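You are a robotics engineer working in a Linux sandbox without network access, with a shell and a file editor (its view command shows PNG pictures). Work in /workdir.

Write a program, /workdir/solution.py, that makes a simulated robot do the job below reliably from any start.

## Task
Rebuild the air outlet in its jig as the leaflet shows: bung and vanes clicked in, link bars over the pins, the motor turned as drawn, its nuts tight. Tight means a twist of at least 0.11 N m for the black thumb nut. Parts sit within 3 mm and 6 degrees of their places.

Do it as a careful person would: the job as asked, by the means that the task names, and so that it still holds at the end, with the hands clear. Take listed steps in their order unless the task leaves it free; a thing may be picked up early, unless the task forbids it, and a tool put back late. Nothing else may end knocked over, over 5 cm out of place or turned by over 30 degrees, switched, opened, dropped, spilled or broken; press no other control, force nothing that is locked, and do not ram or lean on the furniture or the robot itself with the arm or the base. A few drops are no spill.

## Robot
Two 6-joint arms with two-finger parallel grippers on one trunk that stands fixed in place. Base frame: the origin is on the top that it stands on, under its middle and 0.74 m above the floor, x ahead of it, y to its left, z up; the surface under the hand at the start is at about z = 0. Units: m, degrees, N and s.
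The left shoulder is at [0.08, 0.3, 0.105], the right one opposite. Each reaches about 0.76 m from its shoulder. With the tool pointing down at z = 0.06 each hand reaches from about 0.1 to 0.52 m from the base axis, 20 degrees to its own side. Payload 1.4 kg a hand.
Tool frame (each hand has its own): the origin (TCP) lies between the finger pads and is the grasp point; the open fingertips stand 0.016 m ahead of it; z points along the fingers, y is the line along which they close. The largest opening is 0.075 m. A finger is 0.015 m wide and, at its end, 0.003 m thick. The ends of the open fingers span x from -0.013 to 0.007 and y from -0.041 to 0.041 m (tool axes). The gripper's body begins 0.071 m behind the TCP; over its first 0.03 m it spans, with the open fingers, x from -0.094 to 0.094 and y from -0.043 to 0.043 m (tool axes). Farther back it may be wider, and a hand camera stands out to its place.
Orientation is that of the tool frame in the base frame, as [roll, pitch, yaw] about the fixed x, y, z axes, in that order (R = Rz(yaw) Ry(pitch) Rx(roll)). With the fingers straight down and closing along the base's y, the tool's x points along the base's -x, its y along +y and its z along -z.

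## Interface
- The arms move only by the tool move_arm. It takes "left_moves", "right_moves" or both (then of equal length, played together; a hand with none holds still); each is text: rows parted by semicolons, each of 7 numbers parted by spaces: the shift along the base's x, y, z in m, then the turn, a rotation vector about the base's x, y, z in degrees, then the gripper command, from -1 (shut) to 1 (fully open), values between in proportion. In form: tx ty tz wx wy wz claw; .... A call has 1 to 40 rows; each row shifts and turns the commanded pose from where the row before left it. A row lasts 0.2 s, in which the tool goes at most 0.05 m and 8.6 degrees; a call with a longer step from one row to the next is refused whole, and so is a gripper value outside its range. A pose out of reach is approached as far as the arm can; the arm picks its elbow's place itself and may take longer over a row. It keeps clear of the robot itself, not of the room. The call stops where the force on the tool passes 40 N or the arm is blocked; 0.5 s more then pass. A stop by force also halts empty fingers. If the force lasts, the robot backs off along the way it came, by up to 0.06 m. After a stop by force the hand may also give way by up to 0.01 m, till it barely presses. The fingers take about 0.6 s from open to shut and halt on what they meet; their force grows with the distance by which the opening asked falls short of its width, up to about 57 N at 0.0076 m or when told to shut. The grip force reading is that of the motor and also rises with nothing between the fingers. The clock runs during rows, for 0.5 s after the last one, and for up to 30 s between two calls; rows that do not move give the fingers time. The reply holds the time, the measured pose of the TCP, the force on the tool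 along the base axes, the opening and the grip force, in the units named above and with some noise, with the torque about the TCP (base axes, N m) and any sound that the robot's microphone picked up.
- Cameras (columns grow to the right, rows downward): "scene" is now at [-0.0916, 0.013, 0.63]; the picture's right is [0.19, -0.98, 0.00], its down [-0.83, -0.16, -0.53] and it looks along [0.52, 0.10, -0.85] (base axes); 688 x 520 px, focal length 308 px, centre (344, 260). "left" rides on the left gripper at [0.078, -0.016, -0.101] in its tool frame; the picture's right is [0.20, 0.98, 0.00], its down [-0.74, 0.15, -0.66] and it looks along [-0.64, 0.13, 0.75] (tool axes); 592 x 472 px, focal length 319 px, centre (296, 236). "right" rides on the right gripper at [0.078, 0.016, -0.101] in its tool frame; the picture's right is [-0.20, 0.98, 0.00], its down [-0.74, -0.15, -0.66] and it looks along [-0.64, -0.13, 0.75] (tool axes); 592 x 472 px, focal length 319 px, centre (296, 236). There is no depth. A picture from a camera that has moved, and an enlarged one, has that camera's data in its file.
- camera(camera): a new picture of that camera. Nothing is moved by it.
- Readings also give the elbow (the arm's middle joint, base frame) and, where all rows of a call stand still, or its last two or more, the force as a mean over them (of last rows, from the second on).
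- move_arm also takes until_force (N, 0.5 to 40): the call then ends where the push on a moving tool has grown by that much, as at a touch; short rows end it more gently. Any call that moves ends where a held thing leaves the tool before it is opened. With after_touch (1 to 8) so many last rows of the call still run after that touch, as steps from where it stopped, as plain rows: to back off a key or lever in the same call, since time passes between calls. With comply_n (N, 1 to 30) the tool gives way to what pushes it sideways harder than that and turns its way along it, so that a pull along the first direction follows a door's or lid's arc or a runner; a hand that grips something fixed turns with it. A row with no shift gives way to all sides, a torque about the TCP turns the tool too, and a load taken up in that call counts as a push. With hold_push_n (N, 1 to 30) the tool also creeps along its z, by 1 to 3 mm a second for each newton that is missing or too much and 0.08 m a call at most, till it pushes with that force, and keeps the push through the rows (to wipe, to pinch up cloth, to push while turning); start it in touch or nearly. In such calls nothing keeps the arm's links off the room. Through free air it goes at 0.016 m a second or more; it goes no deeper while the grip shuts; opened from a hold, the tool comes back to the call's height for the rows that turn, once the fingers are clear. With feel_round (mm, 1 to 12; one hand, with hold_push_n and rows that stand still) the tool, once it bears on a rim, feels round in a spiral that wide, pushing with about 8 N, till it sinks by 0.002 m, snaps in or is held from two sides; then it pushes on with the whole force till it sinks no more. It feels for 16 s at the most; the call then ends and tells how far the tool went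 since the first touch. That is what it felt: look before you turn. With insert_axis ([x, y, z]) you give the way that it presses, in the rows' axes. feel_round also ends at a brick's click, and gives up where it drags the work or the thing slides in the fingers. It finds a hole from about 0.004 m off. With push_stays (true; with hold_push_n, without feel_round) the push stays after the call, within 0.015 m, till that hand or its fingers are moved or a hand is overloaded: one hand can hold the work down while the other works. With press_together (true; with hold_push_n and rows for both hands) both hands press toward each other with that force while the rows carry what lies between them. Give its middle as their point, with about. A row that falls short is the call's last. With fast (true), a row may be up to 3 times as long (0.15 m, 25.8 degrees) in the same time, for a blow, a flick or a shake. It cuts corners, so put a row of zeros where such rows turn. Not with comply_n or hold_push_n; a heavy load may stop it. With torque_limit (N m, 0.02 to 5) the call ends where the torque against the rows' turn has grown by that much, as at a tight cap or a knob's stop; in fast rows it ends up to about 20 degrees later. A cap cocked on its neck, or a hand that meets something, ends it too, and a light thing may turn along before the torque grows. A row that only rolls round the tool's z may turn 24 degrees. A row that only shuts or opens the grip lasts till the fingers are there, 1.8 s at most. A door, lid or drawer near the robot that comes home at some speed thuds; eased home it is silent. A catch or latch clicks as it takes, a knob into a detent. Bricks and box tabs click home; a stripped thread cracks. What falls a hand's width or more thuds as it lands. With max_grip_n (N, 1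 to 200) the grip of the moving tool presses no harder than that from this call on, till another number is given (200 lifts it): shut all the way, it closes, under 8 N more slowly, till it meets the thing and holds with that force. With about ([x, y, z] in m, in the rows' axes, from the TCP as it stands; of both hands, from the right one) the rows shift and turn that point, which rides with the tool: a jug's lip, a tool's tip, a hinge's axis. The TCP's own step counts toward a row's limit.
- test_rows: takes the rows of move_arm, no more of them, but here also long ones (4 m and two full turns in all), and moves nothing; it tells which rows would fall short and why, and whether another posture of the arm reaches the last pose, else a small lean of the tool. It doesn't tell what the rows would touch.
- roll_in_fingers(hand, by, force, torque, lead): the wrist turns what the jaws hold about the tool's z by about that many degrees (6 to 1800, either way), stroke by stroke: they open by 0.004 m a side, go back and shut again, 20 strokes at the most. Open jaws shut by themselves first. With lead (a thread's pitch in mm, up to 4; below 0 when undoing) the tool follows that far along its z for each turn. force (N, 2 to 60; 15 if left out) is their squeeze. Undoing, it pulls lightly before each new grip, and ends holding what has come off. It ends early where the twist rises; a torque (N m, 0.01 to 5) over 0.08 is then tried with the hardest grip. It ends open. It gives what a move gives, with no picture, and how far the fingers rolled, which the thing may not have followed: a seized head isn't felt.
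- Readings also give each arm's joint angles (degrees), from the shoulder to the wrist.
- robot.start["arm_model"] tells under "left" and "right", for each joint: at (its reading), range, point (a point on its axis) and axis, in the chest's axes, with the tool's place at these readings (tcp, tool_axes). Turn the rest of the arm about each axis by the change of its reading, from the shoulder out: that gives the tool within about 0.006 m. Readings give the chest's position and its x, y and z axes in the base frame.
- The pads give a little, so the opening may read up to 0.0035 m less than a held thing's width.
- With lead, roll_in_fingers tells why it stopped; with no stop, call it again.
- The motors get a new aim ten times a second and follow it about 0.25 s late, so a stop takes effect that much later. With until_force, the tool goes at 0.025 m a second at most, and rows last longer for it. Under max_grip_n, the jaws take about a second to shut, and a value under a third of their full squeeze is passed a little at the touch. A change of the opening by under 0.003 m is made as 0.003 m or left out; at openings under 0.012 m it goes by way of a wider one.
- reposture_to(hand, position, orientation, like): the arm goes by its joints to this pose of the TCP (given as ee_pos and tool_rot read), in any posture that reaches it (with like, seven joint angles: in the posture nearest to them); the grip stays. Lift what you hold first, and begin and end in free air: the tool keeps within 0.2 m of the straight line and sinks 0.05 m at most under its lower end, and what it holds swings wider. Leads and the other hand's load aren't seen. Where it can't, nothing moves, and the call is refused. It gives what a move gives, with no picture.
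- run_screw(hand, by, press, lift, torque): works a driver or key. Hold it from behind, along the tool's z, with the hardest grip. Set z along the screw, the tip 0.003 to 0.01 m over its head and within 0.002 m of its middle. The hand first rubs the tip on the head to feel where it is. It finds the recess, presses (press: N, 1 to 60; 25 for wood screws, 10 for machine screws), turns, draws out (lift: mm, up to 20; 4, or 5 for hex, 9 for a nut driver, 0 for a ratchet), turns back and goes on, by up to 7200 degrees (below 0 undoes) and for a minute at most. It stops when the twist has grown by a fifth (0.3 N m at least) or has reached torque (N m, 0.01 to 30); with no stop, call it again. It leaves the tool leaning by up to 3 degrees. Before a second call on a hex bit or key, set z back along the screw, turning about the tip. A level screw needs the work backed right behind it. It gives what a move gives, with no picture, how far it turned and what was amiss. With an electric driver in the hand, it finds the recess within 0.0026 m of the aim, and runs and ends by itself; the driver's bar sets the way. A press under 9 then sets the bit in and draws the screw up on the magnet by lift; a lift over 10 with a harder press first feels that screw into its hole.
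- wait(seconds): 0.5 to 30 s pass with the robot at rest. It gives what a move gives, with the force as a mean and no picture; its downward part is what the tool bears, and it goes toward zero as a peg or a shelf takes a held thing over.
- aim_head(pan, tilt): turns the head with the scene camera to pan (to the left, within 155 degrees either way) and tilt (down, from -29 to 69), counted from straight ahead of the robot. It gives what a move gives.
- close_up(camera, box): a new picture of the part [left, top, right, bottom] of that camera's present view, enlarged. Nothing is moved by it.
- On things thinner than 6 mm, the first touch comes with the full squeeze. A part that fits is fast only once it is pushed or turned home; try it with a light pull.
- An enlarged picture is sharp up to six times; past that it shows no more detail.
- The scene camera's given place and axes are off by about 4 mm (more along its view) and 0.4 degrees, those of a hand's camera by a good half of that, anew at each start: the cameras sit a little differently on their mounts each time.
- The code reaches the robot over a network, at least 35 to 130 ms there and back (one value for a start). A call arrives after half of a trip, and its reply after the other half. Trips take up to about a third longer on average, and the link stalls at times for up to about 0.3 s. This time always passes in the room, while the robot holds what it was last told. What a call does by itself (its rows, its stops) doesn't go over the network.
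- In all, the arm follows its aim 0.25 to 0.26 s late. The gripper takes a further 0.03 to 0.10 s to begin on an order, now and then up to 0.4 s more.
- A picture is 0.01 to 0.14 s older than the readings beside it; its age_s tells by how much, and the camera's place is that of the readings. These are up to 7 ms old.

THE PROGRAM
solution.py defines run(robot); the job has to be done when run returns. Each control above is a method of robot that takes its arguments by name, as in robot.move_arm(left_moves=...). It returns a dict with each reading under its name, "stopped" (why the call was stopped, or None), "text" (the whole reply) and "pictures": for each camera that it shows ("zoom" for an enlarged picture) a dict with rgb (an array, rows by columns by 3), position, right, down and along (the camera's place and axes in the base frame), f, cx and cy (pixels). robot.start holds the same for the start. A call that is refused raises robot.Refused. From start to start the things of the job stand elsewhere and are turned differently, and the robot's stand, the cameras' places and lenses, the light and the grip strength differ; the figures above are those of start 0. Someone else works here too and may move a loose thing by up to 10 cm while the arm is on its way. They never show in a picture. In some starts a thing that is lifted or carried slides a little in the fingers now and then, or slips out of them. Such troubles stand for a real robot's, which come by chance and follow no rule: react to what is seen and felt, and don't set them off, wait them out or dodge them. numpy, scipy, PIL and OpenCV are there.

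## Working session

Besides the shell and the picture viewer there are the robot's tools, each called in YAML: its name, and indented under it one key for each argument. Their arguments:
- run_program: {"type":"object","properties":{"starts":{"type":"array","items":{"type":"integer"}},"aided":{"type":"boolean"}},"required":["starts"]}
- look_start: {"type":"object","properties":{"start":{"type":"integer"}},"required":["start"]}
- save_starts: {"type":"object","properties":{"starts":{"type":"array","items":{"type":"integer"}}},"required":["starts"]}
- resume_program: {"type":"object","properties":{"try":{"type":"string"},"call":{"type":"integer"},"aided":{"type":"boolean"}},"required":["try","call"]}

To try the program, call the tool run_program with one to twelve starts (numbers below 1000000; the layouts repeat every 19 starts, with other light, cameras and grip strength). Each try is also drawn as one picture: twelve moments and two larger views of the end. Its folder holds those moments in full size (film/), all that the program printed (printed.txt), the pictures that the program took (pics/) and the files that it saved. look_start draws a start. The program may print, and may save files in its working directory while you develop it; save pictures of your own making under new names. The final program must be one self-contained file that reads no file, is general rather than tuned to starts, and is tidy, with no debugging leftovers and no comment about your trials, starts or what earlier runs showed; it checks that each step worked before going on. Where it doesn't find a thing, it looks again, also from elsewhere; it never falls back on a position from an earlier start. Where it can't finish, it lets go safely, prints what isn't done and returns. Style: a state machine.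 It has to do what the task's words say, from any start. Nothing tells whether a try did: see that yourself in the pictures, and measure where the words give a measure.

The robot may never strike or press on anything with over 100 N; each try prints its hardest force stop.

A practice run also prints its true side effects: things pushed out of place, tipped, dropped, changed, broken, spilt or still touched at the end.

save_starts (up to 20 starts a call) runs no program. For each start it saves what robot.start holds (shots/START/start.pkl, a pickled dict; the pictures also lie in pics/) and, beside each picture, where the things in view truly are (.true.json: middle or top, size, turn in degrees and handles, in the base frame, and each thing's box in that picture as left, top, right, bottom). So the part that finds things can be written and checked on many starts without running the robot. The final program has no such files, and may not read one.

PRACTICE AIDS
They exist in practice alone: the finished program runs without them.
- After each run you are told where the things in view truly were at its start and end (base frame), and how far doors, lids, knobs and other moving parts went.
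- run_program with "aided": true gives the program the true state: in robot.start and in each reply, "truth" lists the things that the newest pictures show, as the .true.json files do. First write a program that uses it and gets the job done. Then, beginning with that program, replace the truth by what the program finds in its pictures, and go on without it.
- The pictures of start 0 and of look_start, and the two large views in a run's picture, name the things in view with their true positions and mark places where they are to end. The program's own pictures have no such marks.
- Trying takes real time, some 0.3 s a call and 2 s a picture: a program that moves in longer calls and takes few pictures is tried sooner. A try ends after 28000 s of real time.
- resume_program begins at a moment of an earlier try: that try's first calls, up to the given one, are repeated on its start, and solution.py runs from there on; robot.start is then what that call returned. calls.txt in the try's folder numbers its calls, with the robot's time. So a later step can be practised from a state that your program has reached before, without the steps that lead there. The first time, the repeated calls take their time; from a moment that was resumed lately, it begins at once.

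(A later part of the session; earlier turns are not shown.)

```bash
cd /workdir; ls; wc -l src/* exp/*; ls runs
```

```text
build.py
dev.py
exp
fit_fingers.py
fit_frame.py
fit_parts.py
fit_vane.py
kin.py
lib0.py
mock.py
mont.py
pics
runs
shots
solution.py
src
start0
t1.py
tmp
   93 src/a_head.py
  149 src/b_shape.py
   68 src/c_models.py
  240 src/d_fit.py
  293 src/e_arm.py
   37 exp/e1.py
   33 exp/e2.py
   25 exp/e3.py
   38 exp/e4.py
   42 exp/x0.py
 1018 total
002_start12
003_start0
003_start1
003_start2
003_start3
003_start4
003_start5
004_start12
005_start0
006_start3
007_start22
008_start0
009_start0
010_start0
011_start10
011_start12
012_start0
```

```bash
cd /workdir; cat src/a_head.py src/b_shape.py src/c_models.py
```

```text
"""Rebuilds the air conditioner outlet in its jig: bung, vanes, link bars, motor, nuts.

Parts are found in the pictures by fitting the outlines of small 3-D models.  The hand
cameras see the held part and the outlet frame together, and the arms are steered by
the difference between the two, with their joint friction made up for.  Units: m, rad.
"""
import cv2
import numpy as np
from scipy import ndimage
from scipy.linalg import block_diag
from scipy.spatial import ConvexHull
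from scipy.spatial.transform import Rotation

MM = 1e-3
DEG = np.pi / 180
EX, EY, EZ = np.eye(3)
OPEN = 75 * MM


# ---------------------------------------------------------------------------- poses

def rot(vector):
    """Rotation matrix of a rotation vector."""
    return cv2.Rodrigues(np.array(vector, float))[0]


def rotvec(matrix):
    return Rotation.from_matrix(matrix[:3, :3]).as_rotvec()


def square(matrix):
    """The rotation nearest to a matrix of rounded numbers."""
    return Rotation.from_matrix(np.array(matrix, float)).as_matrix()


def unit(v):
    v = np.asarray(v, float)
    return v / (np.linalg.norm(v, axis=-1, keepdims=True) + 1e-12)


def wrap(angle):
    return (angle + np.pi) % (2 * np.pi) - np.pi


def pose(position=(0, 0, 0), rotation=None):
    t = np.eye(4)
    t[:3, 3] = position
    if rotation is not None:
        t[:3, :3] = rotation
    return t


def shift(x=0.0, y=0.0, z=0.0):
    return pose((x, y, z))


def turn(axis, angle):
    return pose(rotation=rot(np.asarray(axis) * angle))


def flat_pose(x, y, z, yaw):
    return pose((x, y, z), rot(EZ * yaw))


def yaw_of(t):
    return np.arctan2(t[1, 0], t[0, 0])


def inv(t):
    return pose(-t[:3, :3].T @ t[:3, 3], t[:3, :3].T)


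def apply(t, points):
    return np.asarray(points, float) @ t[:3, :3].T + t[:3, 3]


def offset(six):
    """Pose of a shift and a rotation vector."""
    return pose(six[:3], rot(six[3:]))


def as_six(t):
    return np.r_[t[:3, 3], rotvec(t)]


def spread(*values, of=None):
    """Covariance of three errors in mm and three in degrees.

    They are along and about a thing's own axes or, given its pose, the axes it stands in.
    """
    axes = np.kron(np.eye(2), np.eye(3) if of is None else of[:3, :3])
    return axes.T @ np.diag(np.square(np.multiply(values, [MM, MM, MM, DEG, DEG, DEG]))) @ axes


# --------------------------------------------------------------------------- shapes

class Shape:
    """Edges to look for in a picture and triangles that hide them.

    Each edge has two ends, the normals of its two faces, and a shade: +1 where the
    face seen is known to be brighter than what lies beyond, -1 darker, 0 unknown.
    """

    def __init__(self, ends=(), normals=(), shade=(), triangles=()):
        self.ends = np.reshape(ends, (-1, 2, 3))
        self.normals = np.reshape(normals, (-1, 2, 3))
        self.shade = np.reshape(shade, -1)
        self.triangles = np.reshape(triangles, (-1, 3, 3))

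    def __add__(self, other):
        return Shape(*(np.concatenate([getattr(self, k), getattr(other, k)])
                       for k in ("ends", "normals", "shade", "triangles")))

    def at(self, t):
        return Shape(apply(t, self.ends), self.normals @ t[:3, :3].T, self.shade,
                     apply(t, self.triangles))

    def mute(self):
        """The same body as a mere obstacle to the view."""
        return Shape(triangles=self.triangles)

    def only(self, test):
        """Keeps the edges whose middle (x, y, z in mm) passes the test."""
        keep = test(*(self.ends.mean(1) / MM).T)
        return Shape(self.ends[keep], self.normals[keep], self.shade[keep], self.triangles)


def cover(outline):
    """Splits a simple counter-clockwise polygon into triangles of indices."""
    def area(a, b, c):
        return (b[0] - a[0]) * (c[1] - a[1]) - (b[1] - a[1]) * (c[0] - a[0])

    left, out = list(range(len(outline))), []
    while len(left) > 2:
        for k in range(len(left)):
            ear = [left[k - 2], left[k - 1], left[k]]
            a, b, c = outline[ear]
            if area(a, b, c) >= 0 and not any(
                    min(area(a, b, p), area(b, c, p), area(c, a, p)) > 0
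                    for p in outline[[i for i in left if i not in ear]]):
                break
        out.append(ear)
        left.remove(ear[1])
    return out


def loft(rings, shade=0):
    """Closed body through counter-clockwise rings of points (mm), from the bottom up."""
    rings = np.array(rings, float) * MM
    ahead = np.roll(rings, -1, 1)
    side = unit(np.cross(ahead[1:] - rings[:-1], rings[1:] - ahead[:-1]))
    lids = np.broadcast_to(EZ, (1,) + rings.shape[1:])
    faces = np.concatenate([-lids, side, lids])
    ends = [np.stack([rings, ahead], 2), np.stack([rings[:-1], rings[1:]], 2)]
    normals = [np.stack([faces[:-1], faces[1:]], 2), np.stack([np.roll(side, 1, 1), side], 2)]
    ends, normals = (np.concatenate([a.reshape(-1, 2, 3) for a in x]) for x in (ends, normals))
    walls = [np.stack([rings[:-1], ahead[:-1], ahead[1:]], 2),
             np.stack([rings[:-1], ahead[1:], rings[1:]], 2)]
    lid = np.array(cover(rings[0, :, :2]))
    triangles = [w.reshape(-1, 3, 3) for w in walls] + [rings[-1][lid], rings[0][lid[:, ::-1]]]
    return Shape(ends, normals, np.full(len(ends), shade), np.concatenate(triangles))


def level(outline, z):
    return np.c_[outline, np.full(len(outline), z)]


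def circle(radius, x=0.0, y=0.0, n=24):
    a = (np.arange(n) + 0.5) * 2 * np.pi / n
    radius *= 2 / (1 + np.cos(np.pi / n))
    return np.c_[x + radius * np.cos(a), y + radius * np.sin(a)]


def rectangle(x0, x1, y0, y1):
    return np.array([(x0, y0), (x1, y0), (x1, y1), (x0, y1)], float)


def rounded(half_x, half_y, radius, x=0.0, y=0.0):
    a = (np.arange(4)[:, None] + np.linspace(0, 1, 4)) * np.pi / 2
    corner = np.array([(1, 1), (-1, 1), (-1, -1), (1, -1)]) * (half_x - radius, half_y - radius)
    return (corner[:, None] + radius * np.stack([np.cos(a), np.sin(a)], 2)).reshape(-1, 2) + (x, y)


def prism(outline, z0, z1, shade=0):
    return loft([level(outline, z0), level(outline, z1)], shade)


def box(x0, x1, y0, y1, z0, z1, shade=0):
    return prism(rectangle(x0, x1, y0, y1), z0, z1, shade)


def lathe(profile, x=0.0, y=0.0, shade=0, n=24):
    """Round body of (radius, z) pairs."""
    return loft([level(circle(r, x, y, n), z) for r, z in profile], shade)


def hole(outline, z, shade=1):
    """Rim of a hole in a level face."""
    ring = level(outline, z) * MM
    ahead = np.roll(ring, -1, 0)
    wall = unit(np.cross(EZ, ahead - ring))
    return Shape(np.stack([ring, ahead], 1), np.stack([np.tile(EZ, (len(ring), 1)), wall], 1),
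                 np.full(len(ring), 2 * shade))


def hull(points):
    """Convex obstacle round some points (mm)."""
    points = np.array(points, float) * MM
    h = ConvexHull(points)
    t = points[h.simplices]
    flip = np.sum(np.cross(t[:, 1] - t[:, 0], t[:, 2] - t[:, 0]) * h.equations[:, :3], 1) < 0
    t[flip] = t[flip, ::-1]
    return Shape(triangles=t)


def join(shapes):
    return sum(shapes, Shape())

def dots(shape, n=40):
    """Points spread over a shape's faces, with their normals."""
    a, b, c = shape.triangles.transpose(1, 0, 2)
    normal = np.cross(b - a, c - a)
    area = np.cumsum(np.linalg.norm(normal, axis=1))
    k = np.searchsorted(area, (np.arange(n) + 0.5) / n * area[-1])
    u, v = (np.arange(n)[:, None] * (0.7549, 0.5698) % 1).T[..., None]
    u, v = np.where(u + v > 1, 1 - u, u), np.where(u + v > 1, 1 - v, v)
    return a[k] + u * (b - a)[k] + v * (c - a)[k], unit(normal[k])


def spots(xs, ys, z):
    """A grid of points (mm) on a level face."""
    points = np.array([(x, y, z) for x in xs for y in ys], float) * MM
    return points, np.tile(EZ, (len(points), 1))


class Model:
    """A shape with patches of colour: (name of the colour, weight, points and normals)."""

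    def __init__(self, shape, *patches):
        self.shape, self.patches = shape, patches



# ---------------------------------------------------------------- the parts (in mm)
# The frame's axes: origin on the table under its middle, x toward its back wall,
# y toward the drain hole, z up.

DECK = 21.0
SLOTS = (165, 127, 89, 51, -3, -41, -79, -117)
DRAIN = (-13.0, 203.0)
WELL = (0.0, -178.0)
STUDS = (27.0, -27.0)

FRAME_BODY = join([
    box(-43, 43, -225, 225, 5, DECK),
    loft([level(rectangle(32, 43, -140, 225), DECK), level(rectangle(40, 43, -140, 225), 39)]),
    box(-43, -40, -140, 225, DECK, 25),
    box(-40, 34, -140, -137, DECK, 33),
    box(-52.7, 52.7, -253, 253, 0, 5),
    box(-50.4, 50.4, 226.4, 232.4, 5, 14),
    box(-50.4, 50.4, -232.4, -226.4, 5, 14)])
SLOT_RIMS = [hole(rectangle(-8.5, 8.5, y - 2.5, y + 2.5), DECK) for y in SLOTS]
DRAIN_RIM = hole(circle(7.15, *DRAIN), DECK - 0.5)
WELL_RIM = hole(circle(17.75, *WELL, n=36), DECK - 0.5)
STUD_PINS = [lathe([(2, DECK), (2, 34), (1, 35.2)], x, WELL[1], n=12) for x in STUDS]
FRAME_LINES = join([
    FRAME_BODY.only(lambda x, y, z: (abs(y) > 224) & (abs(x) < 30) & (z > 3) & (abs(y) != 226.4)),
    Shape(*(getattr(FRAME_BODY.only(lambda x, y, z: (z > 38) & (x > 42.5)), k)
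            for k in ("ends", "normals", "shade"))),
    box(-43, 43, -225, -142, 5, DECK).only(lambda x, y, z: (abs(x) > 42) & (z > 20))])
FRAME_FACES = FRAME_BODY.mute() + join(SLOT_RIMS + STUD_PINS) + DRAIN_RIM + WELL_RIM + FRAME_LINES
FRAME = Model(
    FRAME_FACES,
    ("white", 3, spots((-30, -15, 15, 26), np.linspace(-215, 185, 9), DECK)),
    ("white", 2, spots((0,), np.add.outer(SLOTS, (-10, 10)).ravel(), DECK)),
    ("hollow", 4, spots((-4, 4), SLOTS, DECK)),
    ("hollow", 1, spots((-8, 8), (WELL[1] - 8, WELL[1] + 8), DECK)),
    ("hollow", 0.7, spots(DRAIN[:1], DRAIN[1:], DECK)),
    ("blue", 1, spots((-30, 0, 30), (-229.4, 229.4), 14)),
    ("table", 2, spots((-66,), np.linspace(-240, 240, 9), 0)))

# A vane's axes: origin under its collar, in the middle of the tongue; x toward its pin.
BLADE = prism(np.array([(21.9, 3.1), (23.9, 8), (24.2, 40.4), (6.5, 40.4), (2.65, 52.6), (-7.15, 56.6),
                        (-21.25, 52.5), (-29.45, 40.3), (-31.55, 30), (-25.7, 12), (-11.6, 3)]),
              -1.63, 1.63).at(turn(EX, 90 * DEG))
PIN = 18.4
VANE_BODY = join([BLADE, prism(rounded(13.8, 6, 3), 0, 3), lathe([(3.4, 37), (3.4, 40.4)], PIN, n=12),
                  lathe([(1.8, 40.4), (1.8, 51.6), (0.3, 54.2)], PIN, n=12)])
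TONGUE = loft([level(rectangle(-x, x, -y, y), z) for x, y, z in ((7.1, 1.1, -10.2), (8.25, 2.25, -7.8), (8.25, 2.25, 0))])
HOLDER = box(-13.8, 13.8, -8, 8, -12, 0)
VANE = Model(VANE_BODY + TONGUE, ("black", 1, dots(VANE_BODY, 80)))
VANE_IN_HOLDER = Model(VANE_BODY + HOLDER, ("black", 2, dots(VANE_BODY, 80)), ("wood", 1, dots(HOLDER, 60)))

# A finger from its root to its tip: z, the near and far x, and the inner and outer y.
FINGER = [(-42, 6.7, -55, 2.3, 19.3), (-25, 6.5, -40.1, 1.4, 12.35), (-11.6, 6.75, -26.9, 0.27, 6.65),
          (4, 6.3, -14.6, -0.15, 4.4), (14.5, 6.1, -4.75, -0.1, 2.5), (16, 2.5, -4.5, 0.5, 2)]


def fingers(gap):
    """The gripper as its own camera sees it, in tool axes."""
    half = gap / MM / 2
    shape = box(-94, 14, -50, 50, -120, -59).mute()
    for side in (1, -1):
        shape += loft([level(rectangle(far, near, *sorted((side * (half + a), side * (half + b)))), z)
                       for z, near, far, a, b in FINGER], -1).only(lambda x, y, z: z > -38)
        shape += hull([(x, side * (half + y), z) for z, near, far, outer in
                       ((-41, 7, -56, 20), (-52, 8, -94, 28), (-70, 8, -94, 28))
                       for x in (near, far) for y in (2, outer)])
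    return shape
```

```bash
cd /workdir; cat src/d_fit.py
```

```text
# ------------------------------------------------------------------ pictures, fitting

# The ranges of lightness, blueness and greenness (logarithms) that make up each colour.
TABLE_TINT = (0.0, 0.42, 0.03)
COLOURS = {
    "table": ((-1.2, 0.25, -0.1), (0.7, 0.75, 0.15)),
    "white": ((0.1, -0.3, -0.1), (3.0, 0.22, 0.12)),
    "grey": ((-1.0, -0.35, -0.1), (3.0, 0.27, 0.12)),
    "hollow": ((-5.0, -0.4, -0.2), (0.05, 0.6, 0.2)),
    "black": ((-5.0, -0.45, -0.2), (-0.7, 0.6, 0.2)),
    "wood": ((-2.2, -1.2, -0.07), (0.9, -0.35, 0.25)),
    "brass": ((-2.0, -3.0, 0.22), (1.2, -0.6, 1.5)),
    "red": ((-2.5, -3.0, -2.0), (1.0, -0.5, -0.22)),
    "teal": ((-1.6, 0.45, 0.25), (1.0, 2.0, 1.0)),
    "blue": ((-1.6, 0.75, -0.15), (0.8, 2.0, 0.2))}
UNSEEN = 0.35


class Picture:
    """A camera's picture.  Points are given in the camera's axes: right, down, along."""

    def __init__(self, data):
        self.rgb = np.asarray(data["rgb"])
        self.f = float(data["f"])
        self.centre = np.array([data["cx"], data["cy"]], float) - 0.5
        self.size = np.array(self.rgb.shape[1::-1])
        self.pose = pose(data["position"], square(np.transpose([data[k] for k in ("right", "down", "along")])))
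        self.smooth = cv2.GaussianBlur(self.rgb.astype(np.float32), (0, 0), 0.7)
        r, g, b = np.log(self.smooth + 4).transpose(2, 0, 1)
        self.tints = np.stack([(r + g + b) / 3, b - r, g - (r + b) / 2], 2)
        self.cover = Shape()
        self.covered = np.zeros(self.rgb.shape[:2], np.uint8)
        self.maps = {}

    def cast(self):
        """How the table's tint in this picture differs from its usual one."""
        light, blue, green = tints = self.tints[::3, ::3].reshape(-1, 3).T
        table = (blue > 0.25) & (blue < 0.8) & (abs(green) < 0.15) & (light > 3.7)
        return np.median(tints[:, table], 1) - TABLE_TINT if table.sum() > 200 else np.array([4.4, 0, 0])

    def hide(self, shape):
        """Notes something that stands in the view."""
        self.cover += shape.mute()
        for triangle in shape.triangles[(shape.triangles[..., 2] > 0.01).all(1)]:
            cv2.fillConvexPoly(self.covered, np.clip(self.project(triangle), -9e3, 9e3).astype(np.int32), 1)

    def colour(self, name, blur=0):
        """How well each pixel has a colour, from 0 to 1."""
        if (name, blur) not in self.maps:
            if blur:
                image = cv2.GaussianBlur(self.colour(name), (0, 0), blur)
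            else:
                low, high = np.array(COLOURS[name], np.float32)
                inside = np.minimum(self.tints - low, high - self.tints) / np.float32((0.25, 0.12, 0.08))
                image = np.where(self.covered, np.float32(UNSEEN), np.clip(inside + 0.5, 0, 1).prod(2))
            self.maps[name, blur] = image
        return self.maps[name, blur]

    def project(self, points):
        return self.centre + self.f * points[..., :2] / np.maximum(points[..., 2:], 1e-3)

    def ray(self, pixels):
        xy = (np.asarray(pixels, float) - self.centre) / self.f
        return np.concatenate([xy, np.ones_like(xy[..., :1])], -1)

    def shows(self, pixels, margin=0):
        return np.all((pixels >= margin) & (pixels <= self.size - 1 - margin), -1)

    def sample(self, pixels, image=None):
        grid = np.ascontiguousarray(pixels, np.float32).reshape(len(pixels), -1, 2)
        out = cv2.remap(self.smooth if image is None else image, grid, None, cv2.INTER_LINEAR,
                        borderMode=cv2.BORDER_REPLICATE)
        return out.reshape(pixels.shape[:-1] + (-1,))


def hidden(points, triangles, slack=0.35 * MM):
    """Which points lie behind one of the triangles, all in camera axes."""
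    a, b, c = triangles.transpose(1, 0, 2)
    normal = np.cross(b - a, c - a)
    depth = np.sum(normal * a, 1)
    front = depth < 0
    a, b, c, normal, depth = a[front], b[front], c[front], normal[front], depth[front]
    inside = points @ normal.T - depth < -slack * np.linalg.norm(normal, axis=1)
    for p, q in ((a, b), (b, c), (c, a)):
        inside &= points @ np.cross(p, q).T <= 0
    return inside.any(1)


class Outline:
    """Points along those edges of a shape that a picture should show."""

    def __init__(self, shape, placed, picture, obstacles=None, step=6.0, most=450):
        seen = shape.at(placed)
        facing = np.einsum("nkj,nj->nk", seen.normals, -unit(seen.ends.mean(1))) > 0
        sharp = np.sum(seen.normals[:, 0] * seen.normals[:, 1], 1) < 0.8
        rim = np.abs(shape.shade) == 2
        use = (facing[:, 0] != facing[:, 1]) | (facing.all(1) & sharp)
        edge = np.flatnonzero(np.where(rim, facing[:, 0], use))
        fine = 1.5 * np.median(np.abs(seen.ends[..., 2])) / picture.f
        length = np.linalg.norm(np.diff(seen.ends[edge], axis=1)[:, 0], axis=1)
        count = np.clip(length / fine, 1, 400).astype(int)
        share = np.concatenate([(np.arange(n) + 0.5) / n for n in count] + [[]])
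        piece = np.repeat(1.0 / count, count)
        edge = np.repeat(edge, count)
        along = seen.ends[edge, 1] - seen.ends[edge, 0]
        points = seen.ends[edge, 0] + share[:, None] * along
        pixels = picture.project(points)
        run = picture.project(points + along * piece[:, None]) - pixels
        length = np.linalg.norm(run, axis=1) * (picture.shows(pixels, 4) & (points[:, 2] > 0.02))
        step = max(step, length.sum() / (1.6 * most))
        keep = np.flatnonzero(np.diff(np.floor(np.cumsum(length) / step), prepend=0))
        triangles = np.concatenate([s.triangles for s in (seen, picture.cover, obstacles or Shape())])
        keep = keep[~hidden(points[keep], triangles)]
        self.edge, self.share, self.step = edge[keep], share[keep], step
        self.pixels = pixels[keep]
        self.points = apply(inv(placed), points[keep])
        self.across = unit(run[keep])[:, ::-1] * (1, -1)
        outward = seen.normals[self.edge].sum(1)
        outward = picture.project(points[keep] + 1e-4 * outward) - self.pixels
        is_rim = rim[self.edge]
        side = np.where(is_rim, 1.0, np.sign(np.sum(outward * self.across, 1)) + 1e-9)
        self.across *= np.sign(side)[:, None]
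        border = is_rim | (facing[self.edge, 0] != facing[self.edge, 1])
        self.shade = np.sign(shape.shade[self.edge]) * border
        self.border = border

    def search(self, picture, reach, choices=4):
        """Finds the steps in colour across the outline: their offsets and strengths."""
        s = np.arange(-reach - 2, reach + 3.0)
        along = self.across[:, ::-1] * (1, -1)
        line = self.pixels[:, None] + s[:, None] * self.across[:, None]
        colour = np.mean([picture.sample(line + k * along[:, None]) for k in (-2, -1, 0, 1, 2)], 0)
        slope = (colour[:, 2:] - colour[:, :-2]) / 2
        brighter = slope.mean(2)
        size = np.sqrt(brighter ** 2 + 3 * slope.var(2))
        a, b, c = size[:, :-2], size[:, 1:-1], size[:, 2:]
        peak = (b >= a) & (b > c)
        where = s[2:-2] + 0.5 * (a - c) / np.where(peak, a - 2 * b + c, -1)
        contrast = b / (0.8 + 0.02 * colour[:, 2:-2].mean(2))
        strength = peak * contrast ** 2 / (contrast ** 2 + 4) * (contrast > 0.7)
        wrong = self.shade[:, None] * brighter[:, 1:-1] > 0.5 * b
        strength = strength * np.where(wrong, 0.1, 1.0) * (1 + 0.1 * np.log1p(contrast))
        best = np.argsort(-strength, 1)[:, :choices]
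        return np.take_along_axis(where, best, 1), np.take_along_axis(strength, best, 1)


class Fit:
    """Where a shape is in camera axes, how sure that is, and how much of it was seen."""

    def __init__(self, placed, covariance, support, count):
        self.pose, self.covariance, self.support, self.count = placed, covariance, support, count


def fit_shape(shape, pictures, guess, doubt, obstacles=None, reach=(8, 4, 3), prior=None):
    """Moves a shape from a guessed pose till its edges lie on those of the pictures.

    The pictures share one camera position.  doubt is the covariance, along and about the
    shape's own axes, of its distance from the prior pose (the guess, if none is given).
    """
    prior = guess if prior is None else prior
    stiff = np.linalg.inv(doubt)
    placed, info, support, count = guess, stiff, 0.0, 0
    for span in reach:
        rows, offsets, strengths, borders = [], [], [], []
        for picture in pictures:
            o = Outline(shape, placed, picture, obstacles)
            if len(o.edge) < 6:
                continue
            p = apply(placed, o.points)
            pull = np.c_[o.across, -np.sum(o.across * p[:, :2], 1) / p[:, 2]] * picture.f / p[:, 2:]
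            pull = pull @ placed[:3, :3]
            rows.append(np.c_[pull, np.cross(o.points, pull)])
            where, strength = o.search(picture, span)
            offsets.append(where)
            strengths.append(strength)
            borders.append(o.border)
        if not rows:
            return Fit(placed, np.linalg.inv(stiff), 0.0, 0)
        rows, offsets, strengths, borders = map(np.concatenate, (rows, offsets, strengths, borders))
        away, move = as_six(inv(prior) @ placed), np.zeros(6)
        for width in np.geomspace(0.6 * span, max(0.7, 0.15 * span), 10):
            miss = offsets - (rows @ move)[:, None]
            weight = strengths * np.exp(-0.5 * (miss / width) ** 2)
            weight /= weight.sum(1, keepdims=True) + 0.25
            total = weight.sum(1) / (2 + width ** 2)
            info = rows.T @ (rows * total[:, None]) + stiff
            aim = (weight * offsets).sum(1) / (2 + width ** 2)
            move = np.linalg.solve(info, rows.T @ aim - stiff @ away)
        placed = placed @ offset(move)
        met = ((np.abs(offsets - (rows @ move)[:, None]) < 1.3) & (strengths > 0.25)).any(1)
        support, count = met[borders].sum() / max(borders.sum(), 1), int(met.sum())
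    return Fit(placed, np.linalg.inv(info), support, count)


def colour_scores(model, picture, poses, blur=0):
    """How well a model's colours match the picture at each of many poses."""
    total = 0
    for name, weight, (points, normals) in model.patches:
        seen = points @ poses[:, :3, :3].swapaxes(1, 2) + poses[:, None, :3, 3]
        facing = np.clip(-3 * np.sum(normals @ poses[:, :3, :3].swapaxes(1, 2) * unit(seen), 2), 0, 1)
        pixels = picture.project(seen)
        match = np.where(picture.shows(pixels), picture.sample(pixels, picture.colour(name, blur))[..., 0], UNSEEN)
        total = total + weight * (np.sum(match * facing, 1) + UNSEEN / 4) / (facing.sum(1) + 1 / 4)
    return total / sum(patch[1] for patch in model.patches)


def search_colours(model, picture, guess, doubt, blur=4 * MM, tries=700, wanted=3):
    """Random search round a guess for a few different poses whose colours match."""
    random = np.random.default_rng(0)
    root = np.linalg.cholesky(doubt)
    blur = blur * picture.f / guess[2, 3]
    parents = np.zeros((1, 6))
    for scale in (1, 0.5, 0.25, 0.12, 0.06):
        draws = parents[np.arange(tries) % len(parents)] + scale * random.standard_normal((tries, 6))
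        draws[:len(parents)] = parents
        moves = draws @ root.T
        poses = np.tile(np.eye(4), (tries, 1, 1))
        poses[:, :3, 3], poses[:, :3, :3] = moves[:, :3], Rotation.from_rotvec(moves[:, 3:]).as_matrix()
        poses = guess @ poses
        scores = colour_scores(model, picture, poses, round(blur * max(scale, 0.2)))
        order = np.argsort(0.002 * np.sum(draws ** 2, 1) - scores)
        best = []
        while len(order) and len(best) < (wanted if scale < 0.1 else 12):
            best.append(order[0])
            order = order[np.linalg.norm(draws[order] - draws[order[0]], axis=1) > 0.3 + 0.7 * scale]
        parents = draws[best]
    return poses[best], scores[best]


def locate(model, picture, guess, doubt, obstacles=None, blur=4 * MM, tries=700):
    """The best fit of a model near a guess: first by its colours, then by its edges."""
    poses, scores = search_colours(model, picture, guess, doubt, blur, tries)
    span = int(np.clip(3 * MM * picture.f / guess[2, 3], 5, 14))
    fits = [fit_shape(model.shape, [picture], p, doubt, obstacles, (span, span * 2 // 3, 4, 3), guess)
            for p in poses[scores > scores.max() - 0.15]]
    for fit in fits:
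        fit.colour = colour_scores(model, picture, fit.pose[None])[0]
    return max(fits, key=lambda fit: fit.support + fit.colour)
```

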